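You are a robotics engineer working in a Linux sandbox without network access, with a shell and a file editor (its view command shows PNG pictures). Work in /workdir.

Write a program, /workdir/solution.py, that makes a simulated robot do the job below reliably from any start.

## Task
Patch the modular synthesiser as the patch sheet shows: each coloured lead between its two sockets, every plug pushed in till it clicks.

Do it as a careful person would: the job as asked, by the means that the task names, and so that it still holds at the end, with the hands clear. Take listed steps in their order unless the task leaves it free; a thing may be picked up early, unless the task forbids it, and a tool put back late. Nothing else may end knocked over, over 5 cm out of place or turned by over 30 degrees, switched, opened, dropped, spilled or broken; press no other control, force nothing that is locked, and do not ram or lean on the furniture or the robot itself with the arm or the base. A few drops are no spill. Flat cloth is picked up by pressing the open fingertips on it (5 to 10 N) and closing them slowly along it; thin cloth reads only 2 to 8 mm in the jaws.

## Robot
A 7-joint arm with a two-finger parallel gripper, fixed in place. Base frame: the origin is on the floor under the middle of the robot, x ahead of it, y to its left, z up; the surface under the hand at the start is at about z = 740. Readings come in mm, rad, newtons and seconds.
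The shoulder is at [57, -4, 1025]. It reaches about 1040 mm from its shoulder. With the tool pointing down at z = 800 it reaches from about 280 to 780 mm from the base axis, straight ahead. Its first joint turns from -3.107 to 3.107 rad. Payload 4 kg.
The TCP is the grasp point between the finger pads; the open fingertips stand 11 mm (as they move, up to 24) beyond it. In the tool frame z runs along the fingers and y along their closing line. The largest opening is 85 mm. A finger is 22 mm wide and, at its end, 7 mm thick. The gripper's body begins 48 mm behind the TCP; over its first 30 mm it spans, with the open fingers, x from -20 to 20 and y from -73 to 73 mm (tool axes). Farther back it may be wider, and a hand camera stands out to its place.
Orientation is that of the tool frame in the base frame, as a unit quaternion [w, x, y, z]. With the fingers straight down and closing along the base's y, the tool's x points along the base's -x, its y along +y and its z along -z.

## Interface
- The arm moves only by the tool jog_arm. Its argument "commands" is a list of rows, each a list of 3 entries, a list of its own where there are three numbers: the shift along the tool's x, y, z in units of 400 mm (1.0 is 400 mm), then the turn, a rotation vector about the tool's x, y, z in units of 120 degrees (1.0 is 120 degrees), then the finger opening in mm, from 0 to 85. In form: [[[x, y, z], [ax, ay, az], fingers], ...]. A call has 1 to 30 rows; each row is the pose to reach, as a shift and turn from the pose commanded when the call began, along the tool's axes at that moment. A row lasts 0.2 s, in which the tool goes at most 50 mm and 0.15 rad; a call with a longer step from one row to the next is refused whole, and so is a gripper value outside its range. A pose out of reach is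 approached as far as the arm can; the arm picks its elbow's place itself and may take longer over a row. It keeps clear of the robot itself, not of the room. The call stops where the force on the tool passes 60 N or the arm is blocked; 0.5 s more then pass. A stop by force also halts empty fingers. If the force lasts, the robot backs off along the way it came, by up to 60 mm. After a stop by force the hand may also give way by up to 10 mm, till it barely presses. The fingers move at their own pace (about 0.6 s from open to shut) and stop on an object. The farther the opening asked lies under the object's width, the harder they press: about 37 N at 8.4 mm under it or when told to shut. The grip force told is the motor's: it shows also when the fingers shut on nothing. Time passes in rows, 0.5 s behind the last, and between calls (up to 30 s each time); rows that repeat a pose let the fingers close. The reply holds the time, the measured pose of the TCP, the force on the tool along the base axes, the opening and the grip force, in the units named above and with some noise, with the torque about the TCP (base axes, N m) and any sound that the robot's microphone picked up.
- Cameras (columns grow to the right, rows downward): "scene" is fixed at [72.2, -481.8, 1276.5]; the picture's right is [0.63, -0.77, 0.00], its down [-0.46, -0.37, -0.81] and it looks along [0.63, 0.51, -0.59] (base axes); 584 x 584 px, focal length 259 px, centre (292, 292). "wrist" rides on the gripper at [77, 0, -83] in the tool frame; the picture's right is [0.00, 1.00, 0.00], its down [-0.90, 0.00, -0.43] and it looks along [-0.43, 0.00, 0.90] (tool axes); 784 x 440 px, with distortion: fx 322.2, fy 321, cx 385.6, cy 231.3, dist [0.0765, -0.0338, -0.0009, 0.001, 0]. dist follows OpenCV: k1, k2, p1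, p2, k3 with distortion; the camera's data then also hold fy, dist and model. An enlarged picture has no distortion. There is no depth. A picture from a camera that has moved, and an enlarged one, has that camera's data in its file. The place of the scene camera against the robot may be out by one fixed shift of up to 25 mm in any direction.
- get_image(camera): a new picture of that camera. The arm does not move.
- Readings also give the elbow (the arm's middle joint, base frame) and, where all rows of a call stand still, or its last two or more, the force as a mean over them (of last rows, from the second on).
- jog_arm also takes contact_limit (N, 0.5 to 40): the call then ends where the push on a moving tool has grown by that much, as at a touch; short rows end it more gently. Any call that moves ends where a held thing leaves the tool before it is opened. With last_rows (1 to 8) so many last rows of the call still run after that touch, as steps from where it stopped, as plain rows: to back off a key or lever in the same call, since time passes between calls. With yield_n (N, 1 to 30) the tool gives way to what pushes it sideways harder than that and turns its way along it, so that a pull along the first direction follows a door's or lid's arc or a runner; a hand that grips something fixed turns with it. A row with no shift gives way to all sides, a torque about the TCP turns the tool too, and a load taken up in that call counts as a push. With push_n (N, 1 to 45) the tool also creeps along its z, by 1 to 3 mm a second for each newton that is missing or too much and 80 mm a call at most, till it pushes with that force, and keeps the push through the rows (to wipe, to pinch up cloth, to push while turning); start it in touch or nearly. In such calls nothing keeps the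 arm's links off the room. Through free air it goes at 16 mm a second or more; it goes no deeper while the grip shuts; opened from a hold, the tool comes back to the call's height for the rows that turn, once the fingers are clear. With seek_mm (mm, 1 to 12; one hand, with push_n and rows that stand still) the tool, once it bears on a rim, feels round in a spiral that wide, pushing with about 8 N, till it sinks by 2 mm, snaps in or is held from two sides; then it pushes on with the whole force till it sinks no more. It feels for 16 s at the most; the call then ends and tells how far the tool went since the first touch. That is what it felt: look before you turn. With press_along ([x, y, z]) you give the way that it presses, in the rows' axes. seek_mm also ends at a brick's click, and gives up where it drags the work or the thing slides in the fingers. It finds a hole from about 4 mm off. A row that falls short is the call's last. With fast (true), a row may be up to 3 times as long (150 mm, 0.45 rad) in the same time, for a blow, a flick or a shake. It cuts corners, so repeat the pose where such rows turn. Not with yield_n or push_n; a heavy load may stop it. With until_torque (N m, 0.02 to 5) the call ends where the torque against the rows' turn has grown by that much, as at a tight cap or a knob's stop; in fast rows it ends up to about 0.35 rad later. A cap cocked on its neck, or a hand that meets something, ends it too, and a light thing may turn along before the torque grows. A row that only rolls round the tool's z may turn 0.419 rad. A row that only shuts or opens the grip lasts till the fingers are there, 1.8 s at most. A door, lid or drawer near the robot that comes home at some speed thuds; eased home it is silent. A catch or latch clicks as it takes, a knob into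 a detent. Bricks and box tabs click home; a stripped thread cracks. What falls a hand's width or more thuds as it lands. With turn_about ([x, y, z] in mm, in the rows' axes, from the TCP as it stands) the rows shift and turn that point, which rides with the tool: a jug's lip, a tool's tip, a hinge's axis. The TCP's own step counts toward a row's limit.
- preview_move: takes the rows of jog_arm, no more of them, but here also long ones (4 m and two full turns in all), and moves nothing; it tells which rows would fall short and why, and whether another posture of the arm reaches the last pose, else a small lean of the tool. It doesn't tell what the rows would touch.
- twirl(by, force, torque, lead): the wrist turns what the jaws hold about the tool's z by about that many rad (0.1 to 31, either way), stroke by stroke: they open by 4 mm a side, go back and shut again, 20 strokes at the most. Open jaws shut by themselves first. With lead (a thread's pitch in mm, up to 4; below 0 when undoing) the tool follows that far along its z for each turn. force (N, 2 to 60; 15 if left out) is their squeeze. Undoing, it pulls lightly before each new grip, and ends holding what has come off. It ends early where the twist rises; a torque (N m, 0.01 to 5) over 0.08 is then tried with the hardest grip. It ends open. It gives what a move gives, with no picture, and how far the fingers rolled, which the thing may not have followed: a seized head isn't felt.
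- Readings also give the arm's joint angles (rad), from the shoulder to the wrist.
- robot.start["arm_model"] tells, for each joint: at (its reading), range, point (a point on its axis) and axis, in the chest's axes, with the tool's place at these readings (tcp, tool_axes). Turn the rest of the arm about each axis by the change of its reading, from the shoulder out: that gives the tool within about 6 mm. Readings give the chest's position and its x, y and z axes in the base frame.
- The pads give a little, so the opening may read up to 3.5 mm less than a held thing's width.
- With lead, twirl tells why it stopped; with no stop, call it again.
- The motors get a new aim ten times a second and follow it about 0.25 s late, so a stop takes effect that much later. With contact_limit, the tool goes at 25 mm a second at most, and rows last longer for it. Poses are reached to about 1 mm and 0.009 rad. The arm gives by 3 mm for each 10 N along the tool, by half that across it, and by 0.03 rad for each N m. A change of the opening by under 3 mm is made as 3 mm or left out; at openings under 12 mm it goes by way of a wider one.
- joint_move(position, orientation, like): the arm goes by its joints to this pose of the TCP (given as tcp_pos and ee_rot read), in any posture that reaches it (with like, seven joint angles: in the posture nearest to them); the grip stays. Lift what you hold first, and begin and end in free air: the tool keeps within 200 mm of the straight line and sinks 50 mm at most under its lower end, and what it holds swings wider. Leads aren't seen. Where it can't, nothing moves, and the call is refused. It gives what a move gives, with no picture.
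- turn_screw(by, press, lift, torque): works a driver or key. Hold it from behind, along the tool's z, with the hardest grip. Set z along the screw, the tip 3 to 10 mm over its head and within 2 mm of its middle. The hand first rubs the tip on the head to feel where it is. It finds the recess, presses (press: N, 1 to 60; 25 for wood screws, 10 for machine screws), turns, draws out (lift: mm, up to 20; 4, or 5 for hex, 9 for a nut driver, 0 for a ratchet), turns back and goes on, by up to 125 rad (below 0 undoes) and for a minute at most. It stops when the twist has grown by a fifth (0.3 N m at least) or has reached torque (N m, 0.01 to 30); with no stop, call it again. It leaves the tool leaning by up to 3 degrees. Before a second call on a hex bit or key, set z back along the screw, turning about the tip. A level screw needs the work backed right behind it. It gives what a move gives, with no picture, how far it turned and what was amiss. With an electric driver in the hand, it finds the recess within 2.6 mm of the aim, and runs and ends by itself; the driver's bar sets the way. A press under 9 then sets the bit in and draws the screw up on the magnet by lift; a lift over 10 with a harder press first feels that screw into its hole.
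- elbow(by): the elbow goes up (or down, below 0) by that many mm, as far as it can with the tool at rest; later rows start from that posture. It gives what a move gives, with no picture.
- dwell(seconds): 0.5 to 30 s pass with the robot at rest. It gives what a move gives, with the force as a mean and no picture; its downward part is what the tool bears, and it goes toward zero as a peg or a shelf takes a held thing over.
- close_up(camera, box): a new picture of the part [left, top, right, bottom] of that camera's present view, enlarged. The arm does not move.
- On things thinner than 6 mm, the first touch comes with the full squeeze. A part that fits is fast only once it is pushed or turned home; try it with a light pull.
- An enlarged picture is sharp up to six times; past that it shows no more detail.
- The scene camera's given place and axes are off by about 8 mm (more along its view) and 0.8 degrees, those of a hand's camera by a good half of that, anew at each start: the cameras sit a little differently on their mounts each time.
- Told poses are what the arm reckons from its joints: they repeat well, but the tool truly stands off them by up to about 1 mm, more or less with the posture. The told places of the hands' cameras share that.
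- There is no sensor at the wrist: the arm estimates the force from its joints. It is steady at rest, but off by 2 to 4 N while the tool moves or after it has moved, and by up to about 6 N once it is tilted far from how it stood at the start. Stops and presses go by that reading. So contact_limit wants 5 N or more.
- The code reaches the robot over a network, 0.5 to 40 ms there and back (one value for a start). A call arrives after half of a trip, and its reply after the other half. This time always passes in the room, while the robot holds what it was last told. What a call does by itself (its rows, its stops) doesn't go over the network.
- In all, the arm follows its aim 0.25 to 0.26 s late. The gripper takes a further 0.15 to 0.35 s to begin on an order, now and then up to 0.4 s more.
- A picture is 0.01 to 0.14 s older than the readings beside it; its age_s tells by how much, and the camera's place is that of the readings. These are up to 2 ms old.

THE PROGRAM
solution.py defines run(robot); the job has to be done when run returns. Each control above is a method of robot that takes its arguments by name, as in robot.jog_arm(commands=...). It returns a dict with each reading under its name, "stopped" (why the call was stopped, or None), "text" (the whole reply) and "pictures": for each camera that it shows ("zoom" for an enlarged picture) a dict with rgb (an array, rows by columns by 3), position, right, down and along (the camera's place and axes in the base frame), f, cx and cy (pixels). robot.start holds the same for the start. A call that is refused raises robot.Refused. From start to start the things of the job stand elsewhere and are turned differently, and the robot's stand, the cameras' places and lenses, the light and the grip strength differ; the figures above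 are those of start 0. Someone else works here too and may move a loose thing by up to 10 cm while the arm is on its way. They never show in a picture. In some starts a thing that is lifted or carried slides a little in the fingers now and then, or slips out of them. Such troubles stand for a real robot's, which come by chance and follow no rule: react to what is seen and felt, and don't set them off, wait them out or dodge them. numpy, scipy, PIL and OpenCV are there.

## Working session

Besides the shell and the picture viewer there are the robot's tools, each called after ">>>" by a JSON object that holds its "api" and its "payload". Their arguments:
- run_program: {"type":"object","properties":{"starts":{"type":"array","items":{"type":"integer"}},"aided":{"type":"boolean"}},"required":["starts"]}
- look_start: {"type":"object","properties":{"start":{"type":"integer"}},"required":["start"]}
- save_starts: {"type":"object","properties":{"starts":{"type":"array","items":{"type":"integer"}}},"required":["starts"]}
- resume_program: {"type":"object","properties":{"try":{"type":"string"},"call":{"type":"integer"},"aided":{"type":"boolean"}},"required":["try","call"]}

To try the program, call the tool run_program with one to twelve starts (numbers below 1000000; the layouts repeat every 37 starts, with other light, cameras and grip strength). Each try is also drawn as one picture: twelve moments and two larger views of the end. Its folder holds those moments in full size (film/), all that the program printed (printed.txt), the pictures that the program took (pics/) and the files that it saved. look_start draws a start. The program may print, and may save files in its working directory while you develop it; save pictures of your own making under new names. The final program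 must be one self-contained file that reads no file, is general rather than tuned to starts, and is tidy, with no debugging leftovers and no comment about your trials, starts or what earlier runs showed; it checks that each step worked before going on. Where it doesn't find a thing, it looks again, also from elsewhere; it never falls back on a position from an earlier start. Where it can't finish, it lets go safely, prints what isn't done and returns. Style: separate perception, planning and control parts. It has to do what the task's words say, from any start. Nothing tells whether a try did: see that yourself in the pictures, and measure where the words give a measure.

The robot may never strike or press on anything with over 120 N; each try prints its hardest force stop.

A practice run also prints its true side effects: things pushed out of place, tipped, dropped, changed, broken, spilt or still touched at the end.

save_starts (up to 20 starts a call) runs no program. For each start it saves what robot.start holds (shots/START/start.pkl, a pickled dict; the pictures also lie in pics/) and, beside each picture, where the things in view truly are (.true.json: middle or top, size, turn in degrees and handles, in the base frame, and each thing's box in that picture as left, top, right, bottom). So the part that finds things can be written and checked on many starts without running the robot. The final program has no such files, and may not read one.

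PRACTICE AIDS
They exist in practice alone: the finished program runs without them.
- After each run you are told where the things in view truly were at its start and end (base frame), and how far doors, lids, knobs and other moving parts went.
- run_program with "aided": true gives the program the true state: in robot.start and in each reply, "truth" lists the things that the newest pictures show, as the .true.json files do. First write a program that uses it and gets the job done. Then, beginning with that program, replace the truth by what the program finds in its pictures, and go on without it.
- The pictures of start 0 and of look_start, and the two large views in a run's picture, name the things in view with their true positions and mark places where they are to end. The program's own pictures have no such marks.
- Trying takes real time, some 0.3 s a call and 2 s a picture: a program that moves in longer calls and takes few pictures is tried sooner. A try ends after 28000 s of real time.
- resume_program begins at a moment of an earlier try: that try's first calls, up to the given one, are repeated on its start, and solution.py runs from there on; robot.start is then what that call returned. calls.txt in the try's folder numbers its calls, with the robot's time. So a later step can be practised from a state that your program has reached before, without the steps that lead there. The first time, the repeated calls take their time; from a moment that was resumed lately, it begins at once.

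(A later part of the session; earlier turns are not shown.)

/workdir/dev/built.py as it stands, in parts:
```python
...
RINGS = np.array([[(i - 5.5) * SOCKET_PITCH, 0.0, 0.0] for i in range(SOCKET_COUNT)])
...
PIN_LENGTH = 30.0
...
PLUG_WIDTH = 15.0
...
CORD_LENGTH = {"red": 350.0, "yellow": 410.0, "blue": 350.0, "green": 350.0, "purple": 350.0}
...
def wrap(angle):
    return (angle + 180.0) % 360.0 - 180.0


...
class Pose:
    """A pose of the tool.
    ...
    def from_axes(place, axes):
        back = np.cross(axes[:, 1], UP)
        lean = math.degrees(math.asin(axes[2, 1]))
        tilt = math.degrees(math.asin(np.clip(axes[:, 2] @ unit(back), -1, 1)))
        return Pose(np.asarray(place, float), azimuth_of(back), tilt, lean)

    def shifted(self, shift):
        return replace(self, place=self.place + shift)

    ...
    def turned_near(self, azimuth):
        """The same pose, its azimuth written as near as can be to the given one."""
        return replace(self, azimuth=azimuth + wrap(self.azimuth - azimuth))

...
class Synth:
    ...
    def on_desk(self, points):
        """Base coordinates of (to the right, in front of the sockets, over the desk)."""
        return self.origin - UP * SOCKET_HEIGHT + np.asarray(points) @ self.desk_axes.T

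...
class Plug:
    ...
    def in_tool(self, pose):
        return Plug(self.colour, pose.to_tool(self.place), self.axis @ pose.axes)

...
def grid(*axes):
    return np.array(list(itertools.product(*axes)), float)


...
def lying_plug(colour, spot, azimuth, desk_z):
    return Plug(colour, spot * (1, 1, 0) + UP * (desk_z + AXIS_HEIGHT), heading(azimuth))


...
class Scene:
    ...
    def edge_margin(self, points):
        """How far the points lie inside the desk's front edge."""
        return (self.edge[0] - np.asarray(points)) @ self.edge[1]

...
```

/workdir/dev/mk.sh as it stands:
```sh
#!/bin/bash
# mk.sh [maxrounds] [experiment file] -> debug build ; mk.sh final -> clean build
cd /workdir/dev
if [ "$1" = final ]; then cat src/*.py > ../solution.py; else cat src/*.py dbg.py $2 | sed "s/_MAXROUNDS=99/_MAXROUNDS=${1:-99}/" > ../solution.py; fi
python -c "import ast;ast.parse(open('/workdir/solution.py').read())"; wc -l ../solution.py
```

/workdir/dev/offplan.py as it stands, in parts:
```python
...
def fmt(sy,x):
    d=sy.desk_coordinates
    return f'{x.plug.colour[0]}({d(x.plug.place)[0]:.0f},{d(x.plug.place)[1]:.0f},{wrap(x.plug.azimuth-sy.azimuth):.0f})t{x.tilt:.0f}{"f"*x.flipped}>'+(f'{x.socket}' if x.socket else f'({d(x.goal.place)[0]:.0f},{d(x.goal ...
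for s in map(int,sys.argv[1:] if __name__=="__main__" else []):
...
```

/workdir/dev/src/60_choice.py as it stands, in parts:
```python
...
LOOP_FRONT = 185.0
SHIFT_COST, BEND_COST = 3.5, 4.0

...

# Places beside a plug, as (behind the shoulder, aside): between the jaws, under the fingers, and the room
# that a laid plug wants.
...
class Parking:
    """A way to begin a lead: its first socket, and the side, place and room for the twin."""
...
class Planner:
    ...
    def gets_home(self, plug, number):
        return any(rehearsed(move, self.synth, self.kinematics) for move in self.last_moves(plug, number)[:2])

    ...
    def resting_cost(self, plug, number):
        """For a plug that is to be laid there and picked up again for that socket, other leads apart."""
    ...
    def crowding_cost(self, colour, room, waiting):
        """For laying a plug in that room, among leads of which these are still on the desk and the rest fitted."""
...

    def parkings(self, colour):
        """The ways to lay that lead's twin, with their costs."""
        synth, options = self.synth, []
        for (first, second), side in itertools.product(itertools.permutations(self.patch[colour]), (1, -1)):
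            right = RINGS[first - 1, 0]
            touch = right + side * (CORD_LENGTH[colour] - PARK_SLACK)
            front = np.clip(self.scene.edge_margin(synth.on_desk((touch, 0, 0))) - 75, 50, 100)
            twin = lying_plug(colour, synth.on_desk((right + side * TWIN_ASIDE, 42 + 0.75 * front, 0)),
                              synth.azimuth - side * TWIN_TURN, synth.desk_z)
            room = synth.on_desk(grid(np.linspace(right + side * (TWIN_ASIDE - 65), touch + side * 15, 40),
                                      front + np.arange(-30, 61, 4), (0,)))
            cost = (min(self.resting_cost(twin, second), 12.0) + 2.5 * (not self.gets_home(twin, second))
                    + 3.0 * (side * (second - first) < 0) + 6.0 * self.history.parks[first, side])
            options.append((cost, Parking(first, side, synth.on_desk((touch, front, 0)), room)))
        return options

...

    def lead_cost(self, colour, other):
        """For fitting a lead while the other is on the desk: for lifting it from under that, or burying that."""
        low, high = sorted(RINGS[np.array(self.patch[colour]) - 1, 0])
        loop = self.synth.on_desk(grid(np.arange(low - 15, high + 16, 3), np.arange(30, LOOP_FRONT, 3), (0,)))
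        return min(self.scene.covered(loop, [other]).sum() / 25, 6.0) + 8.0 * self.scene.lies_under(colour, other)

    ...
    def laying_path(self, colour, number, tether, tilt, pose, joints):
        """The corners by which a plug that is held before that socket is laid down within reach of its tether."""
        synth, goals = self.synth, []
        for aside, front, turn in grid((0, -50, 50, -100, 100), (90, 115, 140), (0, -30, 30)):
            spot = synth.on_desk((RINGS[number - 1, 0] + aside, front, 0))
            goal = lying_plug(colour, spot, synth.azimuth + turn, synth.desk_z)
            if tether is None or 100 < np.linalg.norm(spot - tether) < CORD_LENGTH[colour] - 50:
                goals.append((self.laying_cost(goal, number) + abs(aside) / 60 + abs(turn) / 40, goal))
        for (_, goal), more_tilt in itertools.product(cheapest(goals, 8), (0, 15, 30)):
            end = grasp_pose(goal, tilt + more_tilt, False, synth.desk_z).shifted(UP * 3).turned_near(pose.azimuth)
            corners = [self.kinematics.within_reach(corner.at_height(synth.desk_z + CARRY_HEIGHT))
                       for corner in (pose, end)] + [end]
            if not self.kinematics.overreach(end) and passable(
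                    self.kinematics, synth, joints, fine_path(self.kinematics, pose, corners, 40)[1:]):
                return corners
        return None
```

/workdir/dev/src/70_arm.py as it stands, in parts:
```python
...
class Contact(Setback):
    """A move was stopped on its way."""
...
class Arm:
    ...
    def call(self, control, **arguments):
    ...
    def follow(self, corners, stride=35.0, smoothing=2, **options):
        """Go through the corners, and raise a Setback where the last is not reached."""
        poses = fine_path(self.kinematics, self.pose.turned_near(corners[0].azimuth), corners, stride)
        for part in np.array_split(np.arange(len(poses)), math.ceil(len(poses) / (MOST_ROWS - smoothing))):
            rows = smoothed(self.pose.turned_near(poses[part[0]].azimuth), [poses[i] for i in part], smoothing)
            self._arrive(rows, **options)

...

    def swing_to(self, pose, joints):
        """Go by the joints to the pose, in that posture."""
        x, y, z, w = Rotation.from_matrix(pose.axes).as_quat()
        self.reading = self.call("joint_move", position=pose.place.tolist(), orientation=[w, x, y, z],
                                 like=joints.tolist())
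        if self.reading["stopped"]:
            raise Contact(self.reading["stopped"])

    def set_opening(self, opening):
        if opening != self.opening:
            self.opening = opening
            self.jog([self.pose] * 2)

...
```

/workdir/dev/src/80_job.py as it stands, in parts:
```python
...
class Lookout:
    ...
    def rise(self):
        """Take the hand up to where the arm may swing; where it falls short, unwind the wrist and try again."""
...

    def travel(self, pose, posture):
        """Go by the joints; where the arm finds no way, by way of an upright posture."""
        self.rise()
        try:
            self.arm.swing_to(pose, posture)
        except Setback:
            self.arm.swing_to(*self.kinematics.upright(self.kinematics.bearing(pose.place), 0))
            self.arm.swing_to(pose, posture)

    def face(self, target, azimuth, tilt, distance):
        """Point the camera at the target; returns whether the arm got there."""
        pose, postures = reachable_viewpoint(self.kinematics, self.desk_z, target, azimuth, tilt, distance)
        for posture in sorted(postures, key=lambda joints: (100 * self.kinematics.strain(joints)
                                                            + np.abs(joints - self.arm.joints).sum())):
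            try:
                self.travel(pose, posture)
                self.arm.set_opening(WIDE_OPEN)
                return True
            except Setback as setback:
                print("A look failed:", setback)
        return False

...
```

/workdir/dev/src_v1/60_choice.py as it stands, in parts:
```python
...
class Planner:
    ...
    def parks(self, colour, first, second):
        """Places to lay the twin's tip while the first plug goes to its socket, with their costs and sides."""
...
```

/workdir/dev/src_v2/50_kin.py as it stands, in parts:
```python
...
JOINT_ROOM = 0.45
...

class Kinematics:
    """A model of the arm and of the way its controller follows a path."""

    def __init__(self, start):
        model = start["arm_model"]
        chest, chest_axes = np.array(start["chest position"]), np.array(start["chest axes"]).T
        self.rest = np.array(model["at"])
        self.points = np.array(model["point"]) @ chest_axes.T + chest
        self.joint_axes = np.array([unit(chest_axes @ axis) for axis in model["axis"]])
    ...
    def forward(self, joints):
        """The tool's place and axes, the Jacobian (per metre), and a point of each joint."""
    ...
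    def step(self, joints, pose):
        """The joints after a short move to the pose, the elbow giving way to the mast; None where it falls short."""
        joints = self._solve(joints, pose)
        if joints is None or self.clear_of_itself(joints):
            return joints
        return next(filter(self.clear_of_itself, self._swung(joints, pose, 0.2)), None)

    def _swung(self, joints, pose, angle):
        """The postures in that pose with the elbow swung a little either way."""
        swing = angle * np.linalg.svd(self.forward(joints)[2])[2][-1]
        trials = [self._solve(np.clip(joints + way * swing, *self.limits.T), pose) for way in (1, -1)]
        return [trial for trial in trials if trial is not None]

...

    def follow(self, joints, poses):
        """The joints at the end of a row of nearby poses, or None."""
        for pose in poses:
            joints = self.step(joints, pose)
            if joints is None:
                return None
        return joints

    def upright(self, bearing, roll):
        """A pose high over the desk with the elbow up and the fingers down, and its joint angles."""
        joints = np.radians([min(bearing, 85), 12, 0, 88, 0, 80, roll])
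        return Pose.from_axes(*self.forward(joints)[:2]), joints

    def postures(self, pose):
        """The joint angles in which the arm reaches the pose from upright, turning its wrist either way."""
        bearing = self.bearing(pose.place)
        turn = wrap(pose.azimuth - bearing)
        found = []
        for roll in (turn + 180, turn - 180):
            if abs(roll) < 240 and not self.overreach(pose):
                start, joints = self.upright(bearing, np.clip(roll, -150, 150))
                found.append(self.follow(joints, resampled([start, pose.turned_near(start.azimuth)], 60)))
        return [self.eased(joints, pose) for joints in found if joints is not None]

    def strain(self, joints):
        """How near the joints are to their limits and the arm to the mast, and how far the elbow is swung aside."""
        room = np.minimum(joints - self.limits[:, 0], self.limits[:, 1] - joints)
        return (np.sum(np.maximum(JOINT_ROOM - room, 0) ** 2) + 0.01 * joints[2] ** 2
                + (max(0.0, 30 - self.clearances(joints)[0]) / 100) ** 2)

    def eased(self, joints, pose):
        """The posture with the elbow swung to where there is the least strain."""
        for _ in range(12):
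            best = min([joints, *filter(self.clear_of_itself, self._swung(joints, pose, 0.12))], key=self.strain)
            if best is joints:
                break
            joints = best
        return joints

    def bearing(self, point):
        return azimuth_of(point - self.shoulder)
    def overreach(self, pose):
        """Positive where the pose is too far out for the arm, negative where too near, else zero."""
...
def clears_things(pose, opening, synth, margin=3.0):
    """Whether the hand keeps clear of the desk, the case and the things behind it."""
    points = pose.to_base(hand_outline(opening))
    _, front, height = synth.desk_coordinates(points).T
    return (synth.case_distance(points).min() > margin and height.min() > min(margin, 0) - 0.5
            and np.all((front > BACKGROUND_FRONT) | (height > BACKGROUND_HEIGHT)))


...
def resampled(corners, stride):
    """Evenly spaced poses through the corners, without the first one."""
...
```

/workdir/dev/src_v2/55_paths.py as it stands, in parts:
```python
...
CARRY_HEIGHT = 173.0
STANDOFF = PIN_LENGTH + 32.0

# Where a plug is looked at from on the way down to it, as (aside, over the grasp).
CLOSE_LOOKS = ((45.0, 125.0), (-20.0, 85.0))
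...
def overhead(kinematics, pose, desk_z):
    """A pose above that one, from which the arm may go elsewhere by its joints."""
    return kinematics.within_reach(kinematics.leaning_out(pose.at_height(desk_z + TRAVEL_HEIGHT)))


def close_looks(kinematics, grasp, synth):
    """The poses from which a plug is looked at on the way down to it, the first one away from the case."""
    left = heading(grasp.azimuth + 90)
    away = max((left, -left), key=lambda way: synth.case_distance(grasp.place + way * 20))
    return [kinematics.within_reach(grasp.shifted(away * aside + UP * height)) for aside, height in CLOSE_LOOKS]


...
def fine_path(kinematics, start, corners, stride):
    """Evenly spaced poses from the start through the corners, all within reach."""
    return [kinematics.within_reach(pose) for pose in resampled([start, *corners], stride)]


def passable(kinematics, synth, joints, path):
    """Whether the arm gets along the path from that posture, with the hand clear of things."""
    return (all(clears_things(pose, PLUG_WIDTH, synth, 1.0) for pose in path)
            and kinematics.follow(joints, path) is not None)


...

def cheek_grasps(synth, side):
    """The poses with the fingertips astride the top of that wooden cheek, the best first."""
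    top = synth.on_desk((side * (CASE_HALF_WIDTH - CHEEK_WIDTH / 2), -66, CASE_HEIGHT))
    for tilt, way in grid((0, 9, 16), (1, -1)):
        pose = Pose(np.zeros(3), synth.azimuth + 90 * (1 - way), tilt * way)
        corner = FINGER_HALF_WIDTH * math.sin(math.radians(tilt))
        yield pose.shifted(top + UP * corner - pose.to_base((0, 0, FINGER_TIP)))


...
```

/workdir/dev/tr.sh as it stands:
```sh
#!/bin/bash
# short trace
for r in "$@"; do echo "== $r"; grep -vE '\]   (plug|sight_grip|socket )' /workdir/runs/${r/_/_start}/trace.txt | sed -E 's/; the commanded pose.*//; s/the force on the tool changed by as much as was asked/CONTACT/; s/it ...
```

>>> {"api": "run_program", "payload": {"starts": [0], "aided": true}}

```text
start 0: the program ran to its end; ended at 62 s after 15 calls; force stops 0; side effects: none; picture: runs/017_start0/film.png
truly, at the start (base frame, mm): red synthesiser lead middle [598.0, -284.0, 743.0]; red synthesiser plug middle [524.0, -198.0, 747.0], turned -127.0 degrees; red synthesiser plug middle [496.0, -235.0, 747.0], turned -127.0 degrees; yellow synthesiser lead middle [696.0, 436.0, 743.0]; yellow synthesiser plug middle [569.0, 484.0, 747.0], turned -101.0 degrees; yellow synthesiser plug middle [561.0, 439.0, 747.0], turned -101.0 degrees; blue synthesiser lead middle [522.0, 169.0, 743.0]; blue synthesiser plug middle [478.0, 57.0, 747.0], turned -10.0 degrees; blue synthesiser plug middle [523.0, 48.0, 747.0], turned -10.0 degrees; green synthesiser lead middle [626.0, 171.0, 743.0]; green synthesiser plug middle [519.0, 227.0, 747.0], turned -106.0 degrees; green synthesiser plug middle [506.0, 183.0, 747.0], turned -107.0 degrees; purple synthesiser lead middle [736.0, -297.0, 743.0]; purple synthesiser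 plug middle [623.0, -338.0, 747.0], turned -59.0 degrees; purple synthesiser plug middle [646.0, -378.0, 747.0], turned -59.0 degrees; modular synthesiser middle [720.0, 38.0, 804.0], turned -81.0 degrees
truly, at the end (base frame, mm): red synthesiser lead middle [598.0, -284.0, 743.0]; red synthesiser plug middle [524.0, -198.0, 747.0], turned -127.0 degrees; red synthesiser plug middle [496.0, -235.0, 747.0], turned -127.0 degrees; yellow synthesiser lead middle [696.0, 436.0, 743.0]; yellow synthesiser plug middle [569.0, 484.0, 747.0], turned -101.0 degrees; yellow synthesiser plug middle [561.0, 439.0, 747.0], turned -101.0 degrees; blue synthesiser lead middle [522.0, 169.0, 743.0]; blue synthesiser plug middle [478.0, 57.0, 747.0], turned -10.0 degrees; blue synthesiser plug middle [523.0, 48.0, 747.0], turned -10.0 degrees; green synthesiser lead middle [626.0, 171.0, 743.0]; green synthesiser plug middle [519.0, 227.0, 747.0], turned -106.0 degrees; green synthesiser plug middle [506.0, 183.0, 747.0], turned -107.0 degrees; purple synthesiser lead middle [736.0, -297.0, 743.0]; purple synthesiser plug middle [623.0, -338.0, 747.0], turned -59.0 degrees; purple synthesiser plug middle [646.0, -378.0, 747.0], turned -59.0 degrees; modular synthesiser middle [720.0, 38.0, 804.0], turned -81.0 degrees
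[13|62] Stopped, as x. Not done: the whole patch. | setbacks 0 | real 28
```

```bash
cd /workdir/dev; cat ../runs/017_start0/trace.txt
```

```text
[0|0] direct want [-0.68  0.41 -1.4   1.48 -2.73 -1.58 -0.69] joint_move was refused: it found no way there; nothing moved
[1|5] a want [ 0.17 -0.17 -0.44  1.4   0.52  0.26  2.62] got [ 0.2  -0.18 -0.42  1.4   0.54  0.26  2.61] F [-3.2, 2.1, 0.9] 4.7
[2|14] b want [ 0.17 -0.17 -0.44  1.4  -2.62 -0.26 -0.52] got [ 0.24 -0.17 -0.39  1.4  -2.53 -0.28 -0.6 ] F [-3.8, 2.8, -0.1] 14.4
[3|19] c want [-0.68  0.41 -1.4   1.48 -2.73 -1.58 -0.69] got [-0.68  0.4  -1.38  1.48 -2.75 -1.58 -0.67] F [0.0, -1.4, -1.0] 18.9
[4|21] 60 [-0.993  0.651 -1.899  1.642 -2.564 -1.452  0.159] [0.9, 0.1, -1.8]
[5|25] -60 [-0.421  0.25  -1.134  1.546 -2.662 -1.539 -1.777] [0.1, -1.5, -0.3]
[6|28] -130 [-0.134  0.394 -0.777  1.307 -2.8   -1.801 -2.876] [1.0, -2.1, -1.1]
[7|32] 0 [-1.1    0.312 -1.782  1.705 -2.662 -1.307 -0.74 ] [-0.2, -1.1, 0.0]
[8|34] (150, 0, -100) [-0.353  0.77  -1.136  1.248 -2.461 -1.522 -0.682] [-0.35  0.76 -1.12  1.25 -2.48 -1.51 -0.67] [1.5, -1.4, -0.3]
[9|37] (0, 250, 0) [ 0.302  0.942 -1.     0.759 -2.389 -1.695 -0.923] [ 0.3   0.94 -1.    0.76 -2.39 -1.69 -0.92] [-0.1, -0.4, -2.5]
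[10|41] (0, -500, 0) [-0.813  0.826 -1.189  1.18  -2.395 -1.578 -0.215] [-0.81  0.82 -1.17  1.18 -2.41 -1.57 -0.21] [1.5, 0.0, -0.7]
[11|43] (-150, 200, 100) [-0.871  0.4   -1.45   1.511 -2.742 -1.576 -0.564] [-0.87  0.4  -1.44  1.5  -2.75 -1.58 -0.56] [-0.7, 0.4, -1.5]
[11|43] j5 other side
[12|44] d want [-0.87  0.39 -1.43  1.51 -2.75 -1.57 -0.55] got [-0.87  0.39 -1.43  1.51 -2.75 -1.57 -0.55] F [-0.1, -0.3, -1.3] 44.2
[12|44] e want [-0.87  0.39 -1.43  1.51  2.75 -1.57 -0.55] joint_move was refused: it found no way there; nothing moved
[13|62] back want [-0.68  0.41 -1.4   1.48  0.41  1.58  2.45] got [-0.68  0.4  -1.38  1.48  0.4   1.58  2.46] F [-0.7, 1.2, -0.7] 61.8
[13|62] Stopped, as x. Not done: the whole patch.
```

```bash
cd /workdir/dev; cat > ed.py <<'E'
def sub(path, old, new):
    s=open('src/'+path).read()
    assert s.count(old)==1, (path, s.count(old), old[:70])
    open('src/'+path,'w').write(s.replace(old,new))
def between(path,a,b,new):
    s=open('src/'+path).read();assert s.count(a)==1,(path,s.count(a),a)
    i=s.index(a);k=s.index(b,i) if b else len(s);open('src/'+path,'w').write(s[:i]+new+s[k:])
E
python - <<'E'
from ed import *
between('50_kin.py','    def follow(self, joints, poses):','    def strain(self','''    def follow(self, joints, poses):
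        """The joints along a row of nearby poses, or None."""
        track = [joints]
        for pose in poses:
            track.append(self.step(track[-1], pose))
            if track[-1] is None:
                return None
        return track

    def postures(self, pose):
        """The joint angles in which the arm reaches the pose, with its wrist bent the usual way or flipped.

        The last joint's stop lies where the camera faces outward, or inward once the wrist is flipped.
        """
        if self.overreach(pose):
            return []
        rolled = Pose(pose.place, pose.azimuth + 180, -pose.tilt, -pose.lean)
        found = self._plain_postures(pose) + [self._flipped(joints, rolled, side)
                                              for joints in self._plain_postures(rolled) for side in (1, -1)]
        return sorted((self.eased(joints, pose) for joints in found if joints is not None), key=self.strain)

    def _plain_postures(self, pose):
        """The postures that are reached from high over the desk, with the elbow up, turning the hand either way."""
        bearing = self.bearing(pose.place)
        turn = wrap(pose.azimuth - bearing)
        tracks = []
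        for roll in (turn + 180, turn - 180):
            if abs(roll) < 240:
                joints = np.radians([min(bearing, 85), 12, 0, 88, 0, 80, np.clip(roll, -150, 150)])
                start = Pose.from_axes(*self.forward(joints)[:2])
                tracks.append(self.follow(joints, resampled([start, pose.turned_near(start.azimuth)], 60)))
        return [track[-1] for track in tracks if track]

    def _flipped(self, joints, pose, side):
        """The posture with the wrist flipped and the elbow swung to that side, the hand half a turn on; or None."""
        for _ in range(16):
            best = max([joints, *filter(self.clear_of_itself, self._swung(joints, pose, 0.2))],
                       key=lambda trial: side * trial[4])
            if best is joints or side * joints[4] > JOINT_ROOM:
                break
            joints = best
        flipped = joints * (1, 1, 1, 1, 1, -1, 1) - (0, 0, 0, 0, side * math.pi, 0, 0)
        return flipped if self.limits[4, 0] < flipped[4] < self.limits[4, 1] else None

    def waypoints(self, first, last):
        """Postures high over the desk that lead from one to the other, by a straight wrist where it has to flip."""
        def raised(joints, bearing, shoulder, bend):
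            twist, roll = np.clip(joints[[4, 6]], -2.6, 2.6)
            return np.array([*np.radians([bearing, shoulder, 0, 85]), twist, math.copysign(bend, joints[5]), roll])

        ends = [raised(joints, np.clip(self.bearing(self.forward(joints)[0]), -30, 70), 10, 1.3)
                for joints in (first, last)]
        flip = [raised(joints, 20, -12, 0.26) for joints in (first, last) if needs_flip(first, last)]
        return [ends[0], *flip, ends[1]]

''')
sub('50_kin.py','''class Kinematics:''','''def needs_flip(first, last):
    return abs(first[4] - last[4]) > 2.2


class Kinematics:''')
between('55_paths.py','def passable(','def cheek_grasps','''def clear_path(synth, path):
    return all(clears_things(pose, PLUG_WIDTH, synth, 1.0) for pose in path)


def easiest_posture(kinematics, postures, path):
    """Of the postures from which the arm gets along the path, the one with least strain, and that strain."""
    best = (math.inf, None)
    for posture in postures:
        track = kinematics.follow(posture, path) if best[0] > EASY_STRAIN else None
        if track:
            strains = [kinematics.strain(joints) for joints in track]
            best = min(best, (max(strains) / 2 + strains[-1], posture), key=lambda option: option[0])
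    return best


def rehearsed(move, synth, kinematics):
    """The move with a posture in which the arm gets through it, or None; a hanging lead may turn either way."""
    grasp = move.grasp(synth.desk_z)
    grip = move.plug.in_tool(grasp)
    entry = overhead(kinematics, grasp, synth.desk_z)
    postures = kinematics.postures(entry)
    for turn in [move.turn] + ([] if move.park is None else [move.turn - math.copysign(360, move.turn)]):
        stages = replace(move, turn=turn).stages(synth, kinematics, grasp, grip)
        corners = [*close_looks(kinematics, grasp, synth), grasp, *itertools.chain(*stages.values())]
        path = fine_path(kinematics, entry, corners, 40)
        if move.socket:
            path += resampled([path[-1], path[-1].shifted(synth.inward * STANDOFF)], 40)
        _, posture = easiest_posture(kinematics, postures if clear_path(synth, path) else [], path)
        if posture is not None:
            return replace(move, turn=turn, posture=posture)
    return None


def approach_from_above(kinematics, desk_z, poses):
    """A pose over the first of these and a posture in it from which the arm gets through them, or None."""
    if any(kinematics.overreach(pose) for pose in poses):
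        return None
    entry = overhead(kinematics, poses[0], desk_z)
    _, posture = easiest_posture(kinematics, kinematics.postures(entry), fine_path(kinematics, entry, poses, 40))
    return None if posture is None else (entry, posture)


''')
sub('55_paths.py','STANDOFF = PIN_LENGTH + 32.0\n','STANDOFF = PIN_LENGTH + 32.0\nEASY_STRAIN = 0.04\n')
c='60_choice.py'
sub(c,'''            if not self.kinematics.overreach(end) and passable(
                    self.kinematics, synth, joints, fine_path(self.kinematics, pose, corners, 40)[1:]):
''','''            path = fine_path(self.kinematics, pose, corners, 40)[1:]
            if not self.kinematics.overreach(end) and clear_path(synth, path) and self.kinematics.follow(joints, path):
''')
between(c,'SHIFT_COST, BEND_COST','# Places beside','''SHIFT_COST = 3.5

# A twin touches down so much nearer to the first socket than the cord is long, and the cord then springs
# back.  It comes to rest (so far aside of that socket, turned so far from the sockets' way) when it is laid
# on the side to which the cord bends, and when it is laid against the bend.
PARK_SLACK = 100.0
TWIN_WITH_BEND, TWIN_AGAINST_BEND = (185.0, 66.0), (115.0, 83.0)

''')
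between(c,'    def parkings(self, colour):','    def lead_cost','''    def parkings(self, colour, bend):
        """The ways to lay the twin of a lead whose cord bends to that side, with their costs."""
        synth, options = self.synth, []
        for (first, second), side in itertools.product(itertools.permutations(self.patch[colour]), (1, -1)):
            right = RINGS[first - 1, 0]
            touch = right + side * (CORD_LENGTH[colour] - PARK_SLACK)
            front = np.clip(self.scene.edge_margin(synth.on_desk((touch, 0, 0))) - 75, 50, 100)
            aside, turn = TWIN_WITH_BEND if side == bend else TWIN_AGAINST_BEND
            twin = lying_plug(colour, synth.on_desk((right + side * aside, 42 + 0.75 * front, 0)),
                              synth.azimuth - side * turn, synth.desk_z)
            room = synth.on_desk(grid(np.linspace(right + side * (aside - 65), touch + side * 15, 40),
                                      front + np.arange(-30, 61, 4), (0,)))
            cost = (min(self.resting_cost(twin, second), 12.0) + 4.0 * (not self.gets_home(twin, second))
                    + 3.0 * (side * (second - first) < 0) + 1.0 * (side != bend) + 6.0 * self.history.parks[first, side])
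            options.append((cost, Parking(first, side, synth.on_desk((touch, front, 0)), room)))
        return options

    def parking_costs(self, colour, bend, waiting):
        """The ways to lay the twin among the leads, of which these are still on the desk."""
        return [(cost + self.crowding_cost(colour, parking.room, waiting), parking)
                for cost, parking in self.parkings(colour, bend)]

''')
between('70_arm.py','    def swing_to(self','    def set_opening','''    def swing_to(self, joints, pose=None):
        """Go by the joints to that posture, or to the pose in the posture nearest to it."""
        place, axes = (pose.place, pose.axes) if pose else self.kinematics.forward(joints)[:2]
        x, y, z, w = Rotation.from_matrix(axes).as_quat()
        self.reading = self.call("joint_move", position=place.tolist(), orientation=[w, x, y, z], like=joints.tolist())
        if self.reading["stopped"]:
            raise Contact(self.reading["stopped"])

''')
between('80_job.py','    def travel(self','    def face(self','''    def travel(self, pose, posture):
        """Go by the joints; to flip the wrist, or where the arm finds no way, by postures high over the desk."""
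        self.rise()
        if not needs_flip(self.arm.joints, posture):
            with contextlib.suppress(Setback):
                return self.arm.swing_to(posture, pose)
        for waypoint in self.kinematics.waypoints(self.arm.joints, posture):
            self.arm.swing_to(waypoint)
        self.arm.swing_to(posture, pose)

''')
E
sed -i "s/+f'\/{x.turn:.0f}'/+f'\/{x.turn:.0f}'+('' if x.posture[5]>0 else 'F+' if x.posture[4]>0 else 'F-')/" offplan.py
(python offplan.py 0 1 2 7 12 13 14 > a.txt &  python offplan.py 17 18 19 26 34 36 > b.txt; wait); cat a.txt b.txt
```

```text
0 b(-54,127,-109)t18>4R/109F- g(-171,114,154)t18>7Rd/-154F- y(-459,5,160)t0>(-497,51)/-80 r(213,159,134)t18>5L/-134F- p(351,80,-158)t18>9R/158F- [14s]
1 b(-2,94,-115)t18>4Rd/115 g(-188,100,-163)t14>7Rd/163 r(220,109,148)t18>5Ld/-148F- y(-425,117,152)t14>8R/-152F- p(475,-61,167)t0>(493,-3)/40 [15s]
2 b(-49,162,-118)t18>6L/118 r(304,73,-170)t18>5Ld/170F- g(-303,168,-160)t18>7R/160 p(431,4,-137)t18>9R/137F- y(-438,171,178)t0>(-329,186)/0 [15s]
7 b(-12,169,-74)t18>6L/74F- r(124,142,-179)t18>5Ld/179F+ y(-388,-28,147)t14f>(-232,141)/0 g(-309,81,177)t18>7R/-177F+ p(425,25,157)t0>(392,130)/0 [16s]
12 b(54,170,-83)t27>6L/83F- r(158,138,159)t27>5Ld/-159F- y(-382,36,167)t0>(-288,166)/40 g(-287,-37,166)t26f>(-271,122)/-40F- p(358,220,154)t27>9R/-154 [14s]
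13 RING g(-232,146,174)t0>(-335,199)/-30 slack69 hop[0] b(123,158,-105)t18>4R/105F+ g(-185,151,174)t18>7Rd/-174F+ r(316,47,-165)t18>5Ld/165F- p(457,-17,-169)t18>9R/169F- y(-422,109,167)t18>2L/-167F+ [15s]
14 RING r(184,112,-178)t14>(175,278)/-5F- slack141 hop[0] b(35,115,-77)t18>6L/77 r(184,112,-178)t18>5Ld/178 y(-428,37,164)t0>(-371,54)/0 g(-274,-36,153)t14f>(-354,39)/-40F- p(428,-55,-147)t18>9R/147F- [18s]
17 b(-3,166,-122)t18>4R/122F+ r(201,213,178)t18>5Ld/-178 y(-413,11,173)t18>2R/-173F+ g(-303,-68,173)t14f>(-322,-11)/0 p(373,154,148)t14>9R/-148 [14s]
18 RING r(243,103,-165)t0>(471,-34)/82 slack140 hop[0] b(92,97,-70)t14>6L/70F- g(-204,153,155)t18>7Rd/-155F+ r(199,115,-165)t18>5Ld/165F- p(437,65,-162)t18>9R/162F- y(-424,86,-150)t18>2L/150 [14s]
19 RING g(-151,95,-175)t0>(93,90)/67 slack168 hop[9] b(86,131,-113)t18>4R/113F+ g(-197,99,-175)t0>(-257,98)/0 r(286,78,-166)t18>5Ld/166F- p(412,37,155)t14>9R/-155 y(-396,160,-173)t18>2L/173 [16s]
26 b(-8,83,-79)t22>4R/79F- g(-219,203,176)t27>7Rd/-176F- y(-482,90,-174)t0>(-328,135)/0 r(246,98,143)t0>(203,140)/0 p(434,98,164)t14f>(355,174)/40 [14s]
```

```bash
cd /workdir/dev; ./mk.sh
```

```text
2496 ../solution.py
```

>>> {"api": "run_program", "payload": {"starts": [37,51,44,63], "aided": true}}

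```text
start 37: the program ran to its end; ended at 895 s after 325 calls; force stops 0; side effects: none; picture: runs/018_start37/film.png
truly, at the start (base frame, mm): red synthesiser lead middle [598.0, -284.0, 743.0]; red synthesiser plug middle [524.0, -198.0, 747.0], turned -127.0 degrees; red synthesiser plug middle [496.0, -235.0, 747.0], turned -127.0 degrees; yellow synthesiser lead middle [696.0, 436.0, 743.0]; yellow synthesiser plug middle [569.0, 484.0, 747.0], turned -101.0 degrees; yellow synthesiser plug middle [561.0, 439.0, 747.0], turned -101.0 degrees; blue synthesiser lead middle [522.0, 169.0, 743.0]; blue synthesiser plug middle [478.0, 57.0, 747.0], turned -10.0 degrees; blue synthesiser plug middle [523.0, 48.0, 747.0], turned -10.0 degrees; green synthesiser lead middle [626.0, 171.0, 743.0]; green synthesiser plug middle [519.0, 227.0, 747.0], turned -106.0 degrees; green synthesiser plug middle [506.0, 183.0, 747.0], turned -107.0 degrees; purple synthesiser lead middle [736.0, -297.0, 743.0]; purple synthesiser plug middle [623.0, -338.0, 747.0], turned -59.0 degrees; purple synthesiser plug middle [646.0, -378.0, 747.0], turned -59.0 degrees; modular synthesiser middle [720.0, 38.0, 804.0], turned -81.0 degrees
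truly, at the end (base frame, mm): red synthesiser lead middle [533.0, 134.0, 823.0]; red synthesiser plug middle [645.0, 81.0, 800.0], turned 103.0 degrees; red synthesiser plug middle [622.0, 223.0, 800.0], turned 124.0 degrees; yellow synthesiser lead middle [558.0, 64.0, 830.0]; yellow synthesiser plug middle [663.0, -25.0, 801.0], turned 34.0 degrees; yellow synthesiser plug middle [627.0, 187.0, 801.0], turned 98.0 degrees; blue synthesiser lead middle [538.0, 59.0, 825.0]; blue synthesiser plug middle [651.0, 46.0, 800.0], turned 105.0 degrees; blue synthesiser plug middle [639.0, 117.0, 800.0], turned 129.0 degrees; green synthesiser lead middle [568.0, -70.0, 829.0]; green synthesiser plug middle [657.0, 10.0, 800.0], turned 14.0 degrees; green synthesiser plug middle [674.0, -96.0, 800.0], turned 101.0 degrees; purple synthesiser lead middle [567.0, -91.0, 827.0]; purple synthesiser plug middle [680.0, -132.0, 800.0], turned 103.0 degrees; purple synthesiser plug middle [668.0, -61.0, 800.0], turned 129.0 degrees; modular synthesiser middle [720.0, 39.0, 804.0], turned -81.0 degrees
[325|895] Patched: red 1 to 5, yellow 2 to 8, blue 4 to 6, green 7 to 10, purple 9 to 11 | setbacks 0 | real 1085

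start 51: the program ran to its end; ended at 1189 s after 444 calls; force stops 0; side effects: none; picture: runs/018_start51/film.png
truly, at the start (base frame, mm): red synthesiser lead middle [432.0, 294.0, 743.0]; red synthesiser plug middle [337.0, 221.0, 747.0], turned -41.0 degrees; red synthesiser plug middle [372.0, 191.0, 747.0], turned -41.0 degrees; yellow synthesiser lead middle [40.0, 786.0, 743.0]; yellow synthesiser plug middle [-86.0, 736.0, 747.0], turned -59.0 degrees; yellow synthesiser plug middle [-62.0, 697.0, 747.0], turned -59.0 degrees; blue synthesiser lead middle [156.0, 403.0, 743.0]; blue synthesiser plug middle [247.0, 324.0, 747.0], turned 60.0 degrees; blue synthesiser plug middle [270.0, 363.0, 747.0], turned 60.0 degrees; green synthesiser lead middle [202.0, 710.0, 743.0]; green synthesiser plug middle [83.0, 690.0, 747.0], turned -70.0 degrees; green synthesiser plug middle [99.0, 647.0, 747.0], turned -70.0 degrees; purple synthesiser lead middle [634.0, 294.0, 743.0]; purple synthesiser plug middle [591.0, 181.0, 747.0], turned -10.0 degrees; purple synthesiser plug middle [636.0, 173.0, 747.0], turned -10.0 degrees; modular synthesiser middle [330.0, 484.0, 804.0], turned -43.0 degrees
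truly, at the end (base frame, mm): red synthesiser lead middle [143.0, 465.0, 827.0]; red synthesiser plug middle [151.0, 566.0, 800.0], turned 133.0 degrees; red synthesiser plug middle [265.0, 478.0, 800.0], turned 137.0 degrees; yellow synthesiser lead middle [202.0, 396.0, 823.0]; yellow synthesiser plug middle [179.0, 544.0, 800.0], turned 117.0 degrees; yellow synthesiser plug middle [351.0, 413.0, 800.0], turned 142.0 degrees; blue synthesiser lead middle [191.0, 399.0, 821.0]; blue synthesiser plug middle [294.0, 456.0, 800.0], turned 140.0 degrees; blue synthesiser plug middle [236.0, 500.0, 800.0], turned 170.0 degrees; green synthesiser lead middle [301.0, 315.0, 825.0]; green synthesiser plug middle [408.0, 369.0, 800.0], turned 132.0 degrees; green synthesiser plug middle [322.0, 435.0, 800.0], turned 148.0 degrees; purple synthesiser lead middle [341.0, 283.0, 834.0]; purple synthesiser plug middle [437.0, 347.0, 801.0], turned 115.0 degrees; purple synthesiser plug middle [379.0, 391.0, 800.0], turned 145.0 degrees; modular synthesiser middle [349.0, 499.0, 804.0], turned -37.0 degrees
[444|1189] Patched: red 1 to 5, yellow 2 to 8, blue 4 to 6, green 7 to 10, purple 9 to 11 | setbacks 1 | real 1326

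start 44: the program ran to its end; ended at 1017 s after 392 calls; force stops 0; side effects: none; picture: runs/018_start44/film.png
truly, at the start (base frame, mm): red synthesiser lead middle [535.0, 324.0, 743.0]; red synthesiser plug middle [440.0, 251.0, 747.0], turned -42.0 degrees; red synthesiser plug middle [474.0, 221.0, 747.0], turned -42.0 degrees; yellow synthesiser lead middle [299.0, 782.0, 743.0]; yellow synthesiser plug middle [164.0, 775.0, 747.0], turned -77.0 degrees; yellow synthesiser plug middle [174.0, 730.0, 747.0], turned -76.0 degrees; blue synthesiser lead middle [247.0, 402.0, 743.0]; blue synthesiser plug middle [343.0, 328.0, 747.0], turned 63.0 degrees; blue synthesiser plug middle [363.0, 369.0, 747.0], turned 63.0 degrees; green synthesiser lead middle [231.0, 688.0, 743.0]; green synthesiser plug middle [130.0, 623.0, 747.0], turned -46.0 degrees; green synthesiser plug middle [162.0, 590.0, 747.0], turned -46.0 degrees; purple synthesiser lead middle [835.0, 208.0, 743.0]; purple synthesiser plug middle [718.0, 180.0, 747.0], turned -66.0 degrees; purple synthesiser plug middle [737.0, 138.0, 747.0], turned -66.0 degrees
truly, at the end (base frame, mm): red synthesiser lead middle [291.0, 454.0, 825.0]; red synthesiser plug middle [413.0, 486.0, 800.0], turned 143.0 degrees; red synthesiser plug middle [306.0, 582.0, 800.0], turned 165.0 degrees; yellow synthesiser lead middle [345.0, 407.0, 828.0]; yellow synthesiser plug middle [333.0, 558.0, 801.0], turned 108.0 degrees; yellow synthesiser plug middle [493.0, 414.0, 800.0], turned 145.0 degrees; blue synthesiser lead middle [334.0, 411.0, 827.0]; blue synthesiser plug middle [440.0, 462.0, 800.0], turned 132.0 degrees; blue synthesiser plug middle [386.0, 510.0, 800.0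], turned 168.0 degrees; green synthesiser lead middle [434.0, 323.0, 821.0]; green synthesiser plug middle [547.0, 366.0, 800.0], turned 110.0 degrees; green synthesiser plug middle [467.0, 438.0, 800.0], turned 143.0 degrees; purple synthesiser lead middle [473.0, 285.0, 833.0]; purple synthesiser plug middle [574.0, 342.0, 800.0], turned 112.0 degrees; purple synthesiser plug middle [520.0, 390.0, 800.0], turned 145.0 degrees; modular synthesiser middle [498.0, 500.0, 804.0], turned -42.0 degrees
[391|1017] Patched: red 1 to 5, yellow 2 to 8, blue 4 to 6, green 7 to 10, purple 9 to 11 | setbacks 1 | real 1216

start 63: the program ran to its end; ended at 1050 s after 405 calls; force stops 0; side effects: none; picture: runs/018_start63/film.png
truly, at the start (base frame, mm): red synthesiser lead middle [756.0, 160.0, 743.0]; red synthesiser plug middle [636.0, 163.0, 747.0], turned -81.0 degrees; red synthesiser plug middle [644.0, 118.0, 747.0], turned -81.0 degrees; yellow synthesiser lead middle [223.0, 758.0, 743.0]; yellow synthesiser plug middle [123.0, 667.0, 747.0], turned -38.0 degrees; yellow synthesiser plug middle [160.0, 639.0, 747.0], turned -38.0 degrees; blue synthesiser lead middle [378.0, 390.0, 743.0]; blue synthesiser plug middle [466.0, 307.0, 747.0], turned 57.0 degrees; blue synthesiser plug middle [490.0, 345.0, 747.0], turned 57.0 degrees; green synthesiser lead middle [304.0, 499.0, 743.0]; green synthesiser plug middle [201.0, 437.0, 747.0], turned -48.0 degrees; green synthesiser plug middle [232.0, 403.0, 747.0], turned -48.0 degrees; purple synthesiser lead middle [864.0, 108.0, 743.0]; purple synthesiser plug middle [750.0, 68.0, 747.0], turned -60.0 degrees; purple synthesiser plug middle [773.0, 28.0, 747.0], turned -60.0 degrees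; modular synthesiser middle [584.0, 451.0, 804.0], turned -44.0 degrees
truly, at the end (base frame, mm): red synthesiser lead middle [376.0, 412.0, 828.0]; red synthesiser plug middle [498.0, 440.0, 801.0], turned 144.0 degrees; red synthesiser plug middle [395.0, 540.0, 800.0], turned 164.0 degrees; yellow synthesiser lead middle [435.0, 374.0, 835.0]; yellow synthesiser plug middle [421.0, 515.0, 800.0], turned 141.0 degrees; yellow synthesiser plug middle [577.0, 366.0, 800.0], turned 166.0 degrees; blue synthesiser lead middle [421.0, 363.0, 825.0]; blue synthesiser plug middle [525.0, 415.0, 800.0], turned 107.0 degrees; blue synthesiser plug middle [473.0, 465.0, 800.0], turned 137.0 degrees; green synthesiser lead middle [519.0, 276.0, 807.0]; green synthesiser plug middle [629.0, 316.0, 800.0], turned 125.0 degrees; green synthesiser plug middle [551.0, 390.0, 800.0], turned 144.0 degrees; purple synthesiser lead middle [562.0, 234.0, 831.0]; purple synthesiser plug middle [603.0, 341.0, 800.0], turned 129.0 degrees; purple synthesiser plug middle [655.0, 291.0, 800.0], turned -36.0 degrees; modular synthesiser middle [584.0, 451.0, 804.0], turned -44.0 degrees
[405|1050] Patched: red 1 to 5, yellow 2 to 8, blue 4 to 6, green 7 to 10, purple 9 to 11 | setbacks 0 | real 1200
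```

```bash
cd /workdir/dev; ./tr.sh 018_37 018_51 018_44 018_63
```

```text
== 018_37
[18|64] make purple@[350 81 7.] az-155 tilt22.0 f0 -> 11 park[-88 100.] turn155 bend-1 
[49|162] make purple@[-10 109 7.] az64 tilt22.0 f0 -> 9 turn-64 
[82|247] make green@[-172 113 7.] az154 tilt22.0 f0 -> 10 park[-124 100.] turn-154 draw[-203 353.] bend1 
[114|355] make green@[ 10 118 7.] az79 tilt18.0 f0 -> 7 turn-79 
[147|439] make blue@[-69 170 7.] az-109 tilt18.0 f0 -> 6 park[-268 100.] turn109 bend-1 
[174|510] make blue@[-191 109 7.] az64 tilt18.0 f0 -> 4 turn-64 
[203|568] make red@[213 161 7.] az133 tilt18.0 f0 -> 5 park[-304 100.] turn-133 bend-1 
[235|664] make red@[-217 114 7.] az68 tilt18.0 f0 -> 1 turn-68 
[268|747] make yellow@[-415 17 7.] az157 tilt14.0 f0 -> 2 park[-472 75.] turn-157 bend1 
[289|816]  ~ went: [15.7, 2.9, -11.3] | heard: snap
[300|834] make yellow@[-319 104 7.] az70 tilt18.0 f0 -> 8 turn-70 
[325|895] Patched: red 1 to 5, yellow 2 to 8, blue 4 to 6, green 7 to 10, purple 9 to 11
== 018_51
[18|56] unhook  red 1
[18|56] make red@[232 110 7.] az-178 tilt0.0 f0 -> [459 94 7.] turn68 
[44|113] unhook  red 1
[44|113] hop 1 [46.0, 20.0, 20.0]
[48|135]  ~ CONTACT
[48|135]   touch_case 888.6
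[50|140]  ~ the held thing left the tool
[53|144]  ~ CONTACT
[53|144]   touch_case 890.1
[62|174] make blue@[ 12 142 7.] az-84 tilt18.0 f0 -> 6 park[-268 95.] turn84 bend-1 
[93|272] make blue@[-200 108 7.] az65 tilt18.0 f0 -> 4 turn-65 
[126|361] make red@[104 87 7.] az127 tilt18.0 f0 -> 5 park[-304 90.] turn-127 draw[528 346.] bend-1 
[143|407]  ~ CONTACT
[143|407] bring_back
[146|412] Setback: CONTACT
[156|436] make yellow@[-441 16 7.] az157 tilt0.0 f0 -> [-386 39 7.] turn0 
[180|489] make red@[374 139 7.] az-143 tilt18.0 f0 -> 5 park[196 100.] turn143 draw[338 290.] bend1 
[208|571] make red@[118 110 7.] az-60 tilt18.0 f0 -> 1 turn60 
[241|660] make green@[-282 -40 7.] az147 tilt14.0 f1 -> [-324 61 7.] turn0 
[269|734] make green@[-327 64 7.] az158 tilt18.0 f0 -> 7 park[268 100.] turn-158 draw[-634 -77.] bend1 
[298|821] make green@[196 114 7.] az-60 tilt18.0 f0 -> 10 turn60 
[327|878] make yellow@[-398 41 7.] az167 tilt18.0 f0 -> 8 park[364 100.] turn-167 bend1 
[355|958] make yellow@[271 106 7.] az-65 tilt18.0 f0 -> 2 turn65 
[388|1052] make purple@[420 10 7.] az-152 tilt18.0 f0 -> 9 park[340 100.] turn152 bend1 
[419|1143]   gaps {6: 1.2, 4: 1.5, 5: 1.3, 1: 0.6, 7: -0.9, 10: 1.1, 8: 4.1, 2: 2.6, 9: 0.4}
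[419|1143] make purple@[265 109 7.] az-62 tilt18.0 f0 -> 11 turn62 
[444|1189]   gaps {6: 1.4, 4: 1.8, 5: 1.1, 1: 1.2, 7: -0.4, 10: 2.0, 8: 4.1, 2: 2.8, 9: -1.0, 11: 1.5}
[444|1189] Patched: red 1 to 5, yellow 2 to 8, blue 4 to 6, green 7 to 10, purple 9 to 11
== 018_44
[18|60] make blue@[-14 174 7.] az-76 tilt18.0 f0 -> 6 park[-268 100.] turn76 bend-1 
[49|157] make blue@[-202 110 7.] az65 tilt22.0 f0 -> 4 turn-65 
[65|203] bring_back
[68|208] Setback: jog_arm was refused: row 6 steps farther than a row can; nothing moved
[78|223] make blue@[-202 109 7.] az67 tilt18.0 f0 -> 4 turn-67 
[107|284] make red@[122 149 7.] az-180 tilt18.0 f0 -> 5 park[-304 100.] turn180 draw[168 406.] bend-1 
[135|377] make red@[-197 130 7.] az65 tilt27.0 f0 -> 1 turn-65 
[164|434] make green@[-310 81 7.] az175 tilt18.0 f0 -> 7 park[268 100.] turn-175 bend1 
[192|512] make green@[200 106 7.] az-64 tilt22.0 f0 -> 10 turn64 
[225|595] make purple@[425 37 7.] az155 tilt0.0 f0 -> [437 96 7.] turn80 
[253|665] make purple@[437 96 7.] az-150 tilt18.0 f0 -> 9 park[340 100.] turn150 bend1 
[284|764] make purple@[271 114 7.] az-65 tilt22.0 f0 -> 11 turn65 
[313|820] make yellow@[-386 -30 7.] az145 tilt14.0 f1 -> [-364 78 7.] turn0 
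[327|848]  ~ CONTACT
[327|848]   lowered short by 19.0
[337|868] make yellow@[-371 88 7.] az142 tilt18.0 f0 -> 8 park[364 100.] turn-142 draw[-746 -54.] bend1 
[366|955] make yellow@[258 118 7.] az-69 tilt22.0 f0 -> 2 turn69 
[391|1017] Patched: red 1 to 5, yellow 2 to 8, blue 4 to 6, green 7 to 10, purple 9 to 11
== 018_63
[18|46] make blue@[-8 82 7.] az-80 tilt22.0 f0 -> 4 park[160 100.] turn80 bend1 
[39|121]  ~ went: [4.8, 5.7, 0.0]
[40|122] push_home 4
[41|125]  ~ heard: snap
[48|137] make blue@[ 91 114 7.] az-66 tilt22.0 f0 -> 6 turn66 
[77|197] make green@[-219 203 7.] az177 tilt27.0 f0 -> 7 park[268 100.] turn-177 draw[-442 393.] bend1 
[105|289] make green@[206 80 7.] az-61 tilt27.0 f0 -> 10 turn61 
[134|343] make red@[246 99 7.] az144 tilt0.0 f0 -> [203 140 7.] turn0 
[162|418] make red@[203 138 7.] az148 tilt22.0 f0 -> 5 park[-304 100.] turn-148 bend-1 
[184|492]  ~ went: [14.6, 14.7, -9.3] | heard: snap
[191|503] make red@[-219 106 7.] az63 tilt27.0 f0 -> 1 turn-63 
[224|584] make purple@[434 98 7.] az164 tilt14.0 f1 -> [354 174 7.] turn40 
[242|630]  ~ CONTACT
[242|630]   lowered short by 6.1
[260|682] make purple@[362 156 7.] az-136 tilt27.0 f0 -> 9 park[340 100.] turn136 bend1 
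[288|753] make purple@[279 107 7.] az-60 tilt27.0 f0 -> 11 turn60 
[317|811] make yellow@[-438 81 7.] az-176 tilt0.0 f0 -> [-424 139 7.] turn-40 
[345|882] make yellow@[-481 93 7.] az144 tilt22.0 f0 -> 2 park[-472 100.] turn-144 bend-1 
[380|985] make yellow@[-383 122 7.] az71 tilt27.0 f0 -> 8 turn-71 
[405|1050] Patched: red 1 to 5, yellow 2 to 8, blue 4 to 6, green 7 to 10, purple 9 to 11
```

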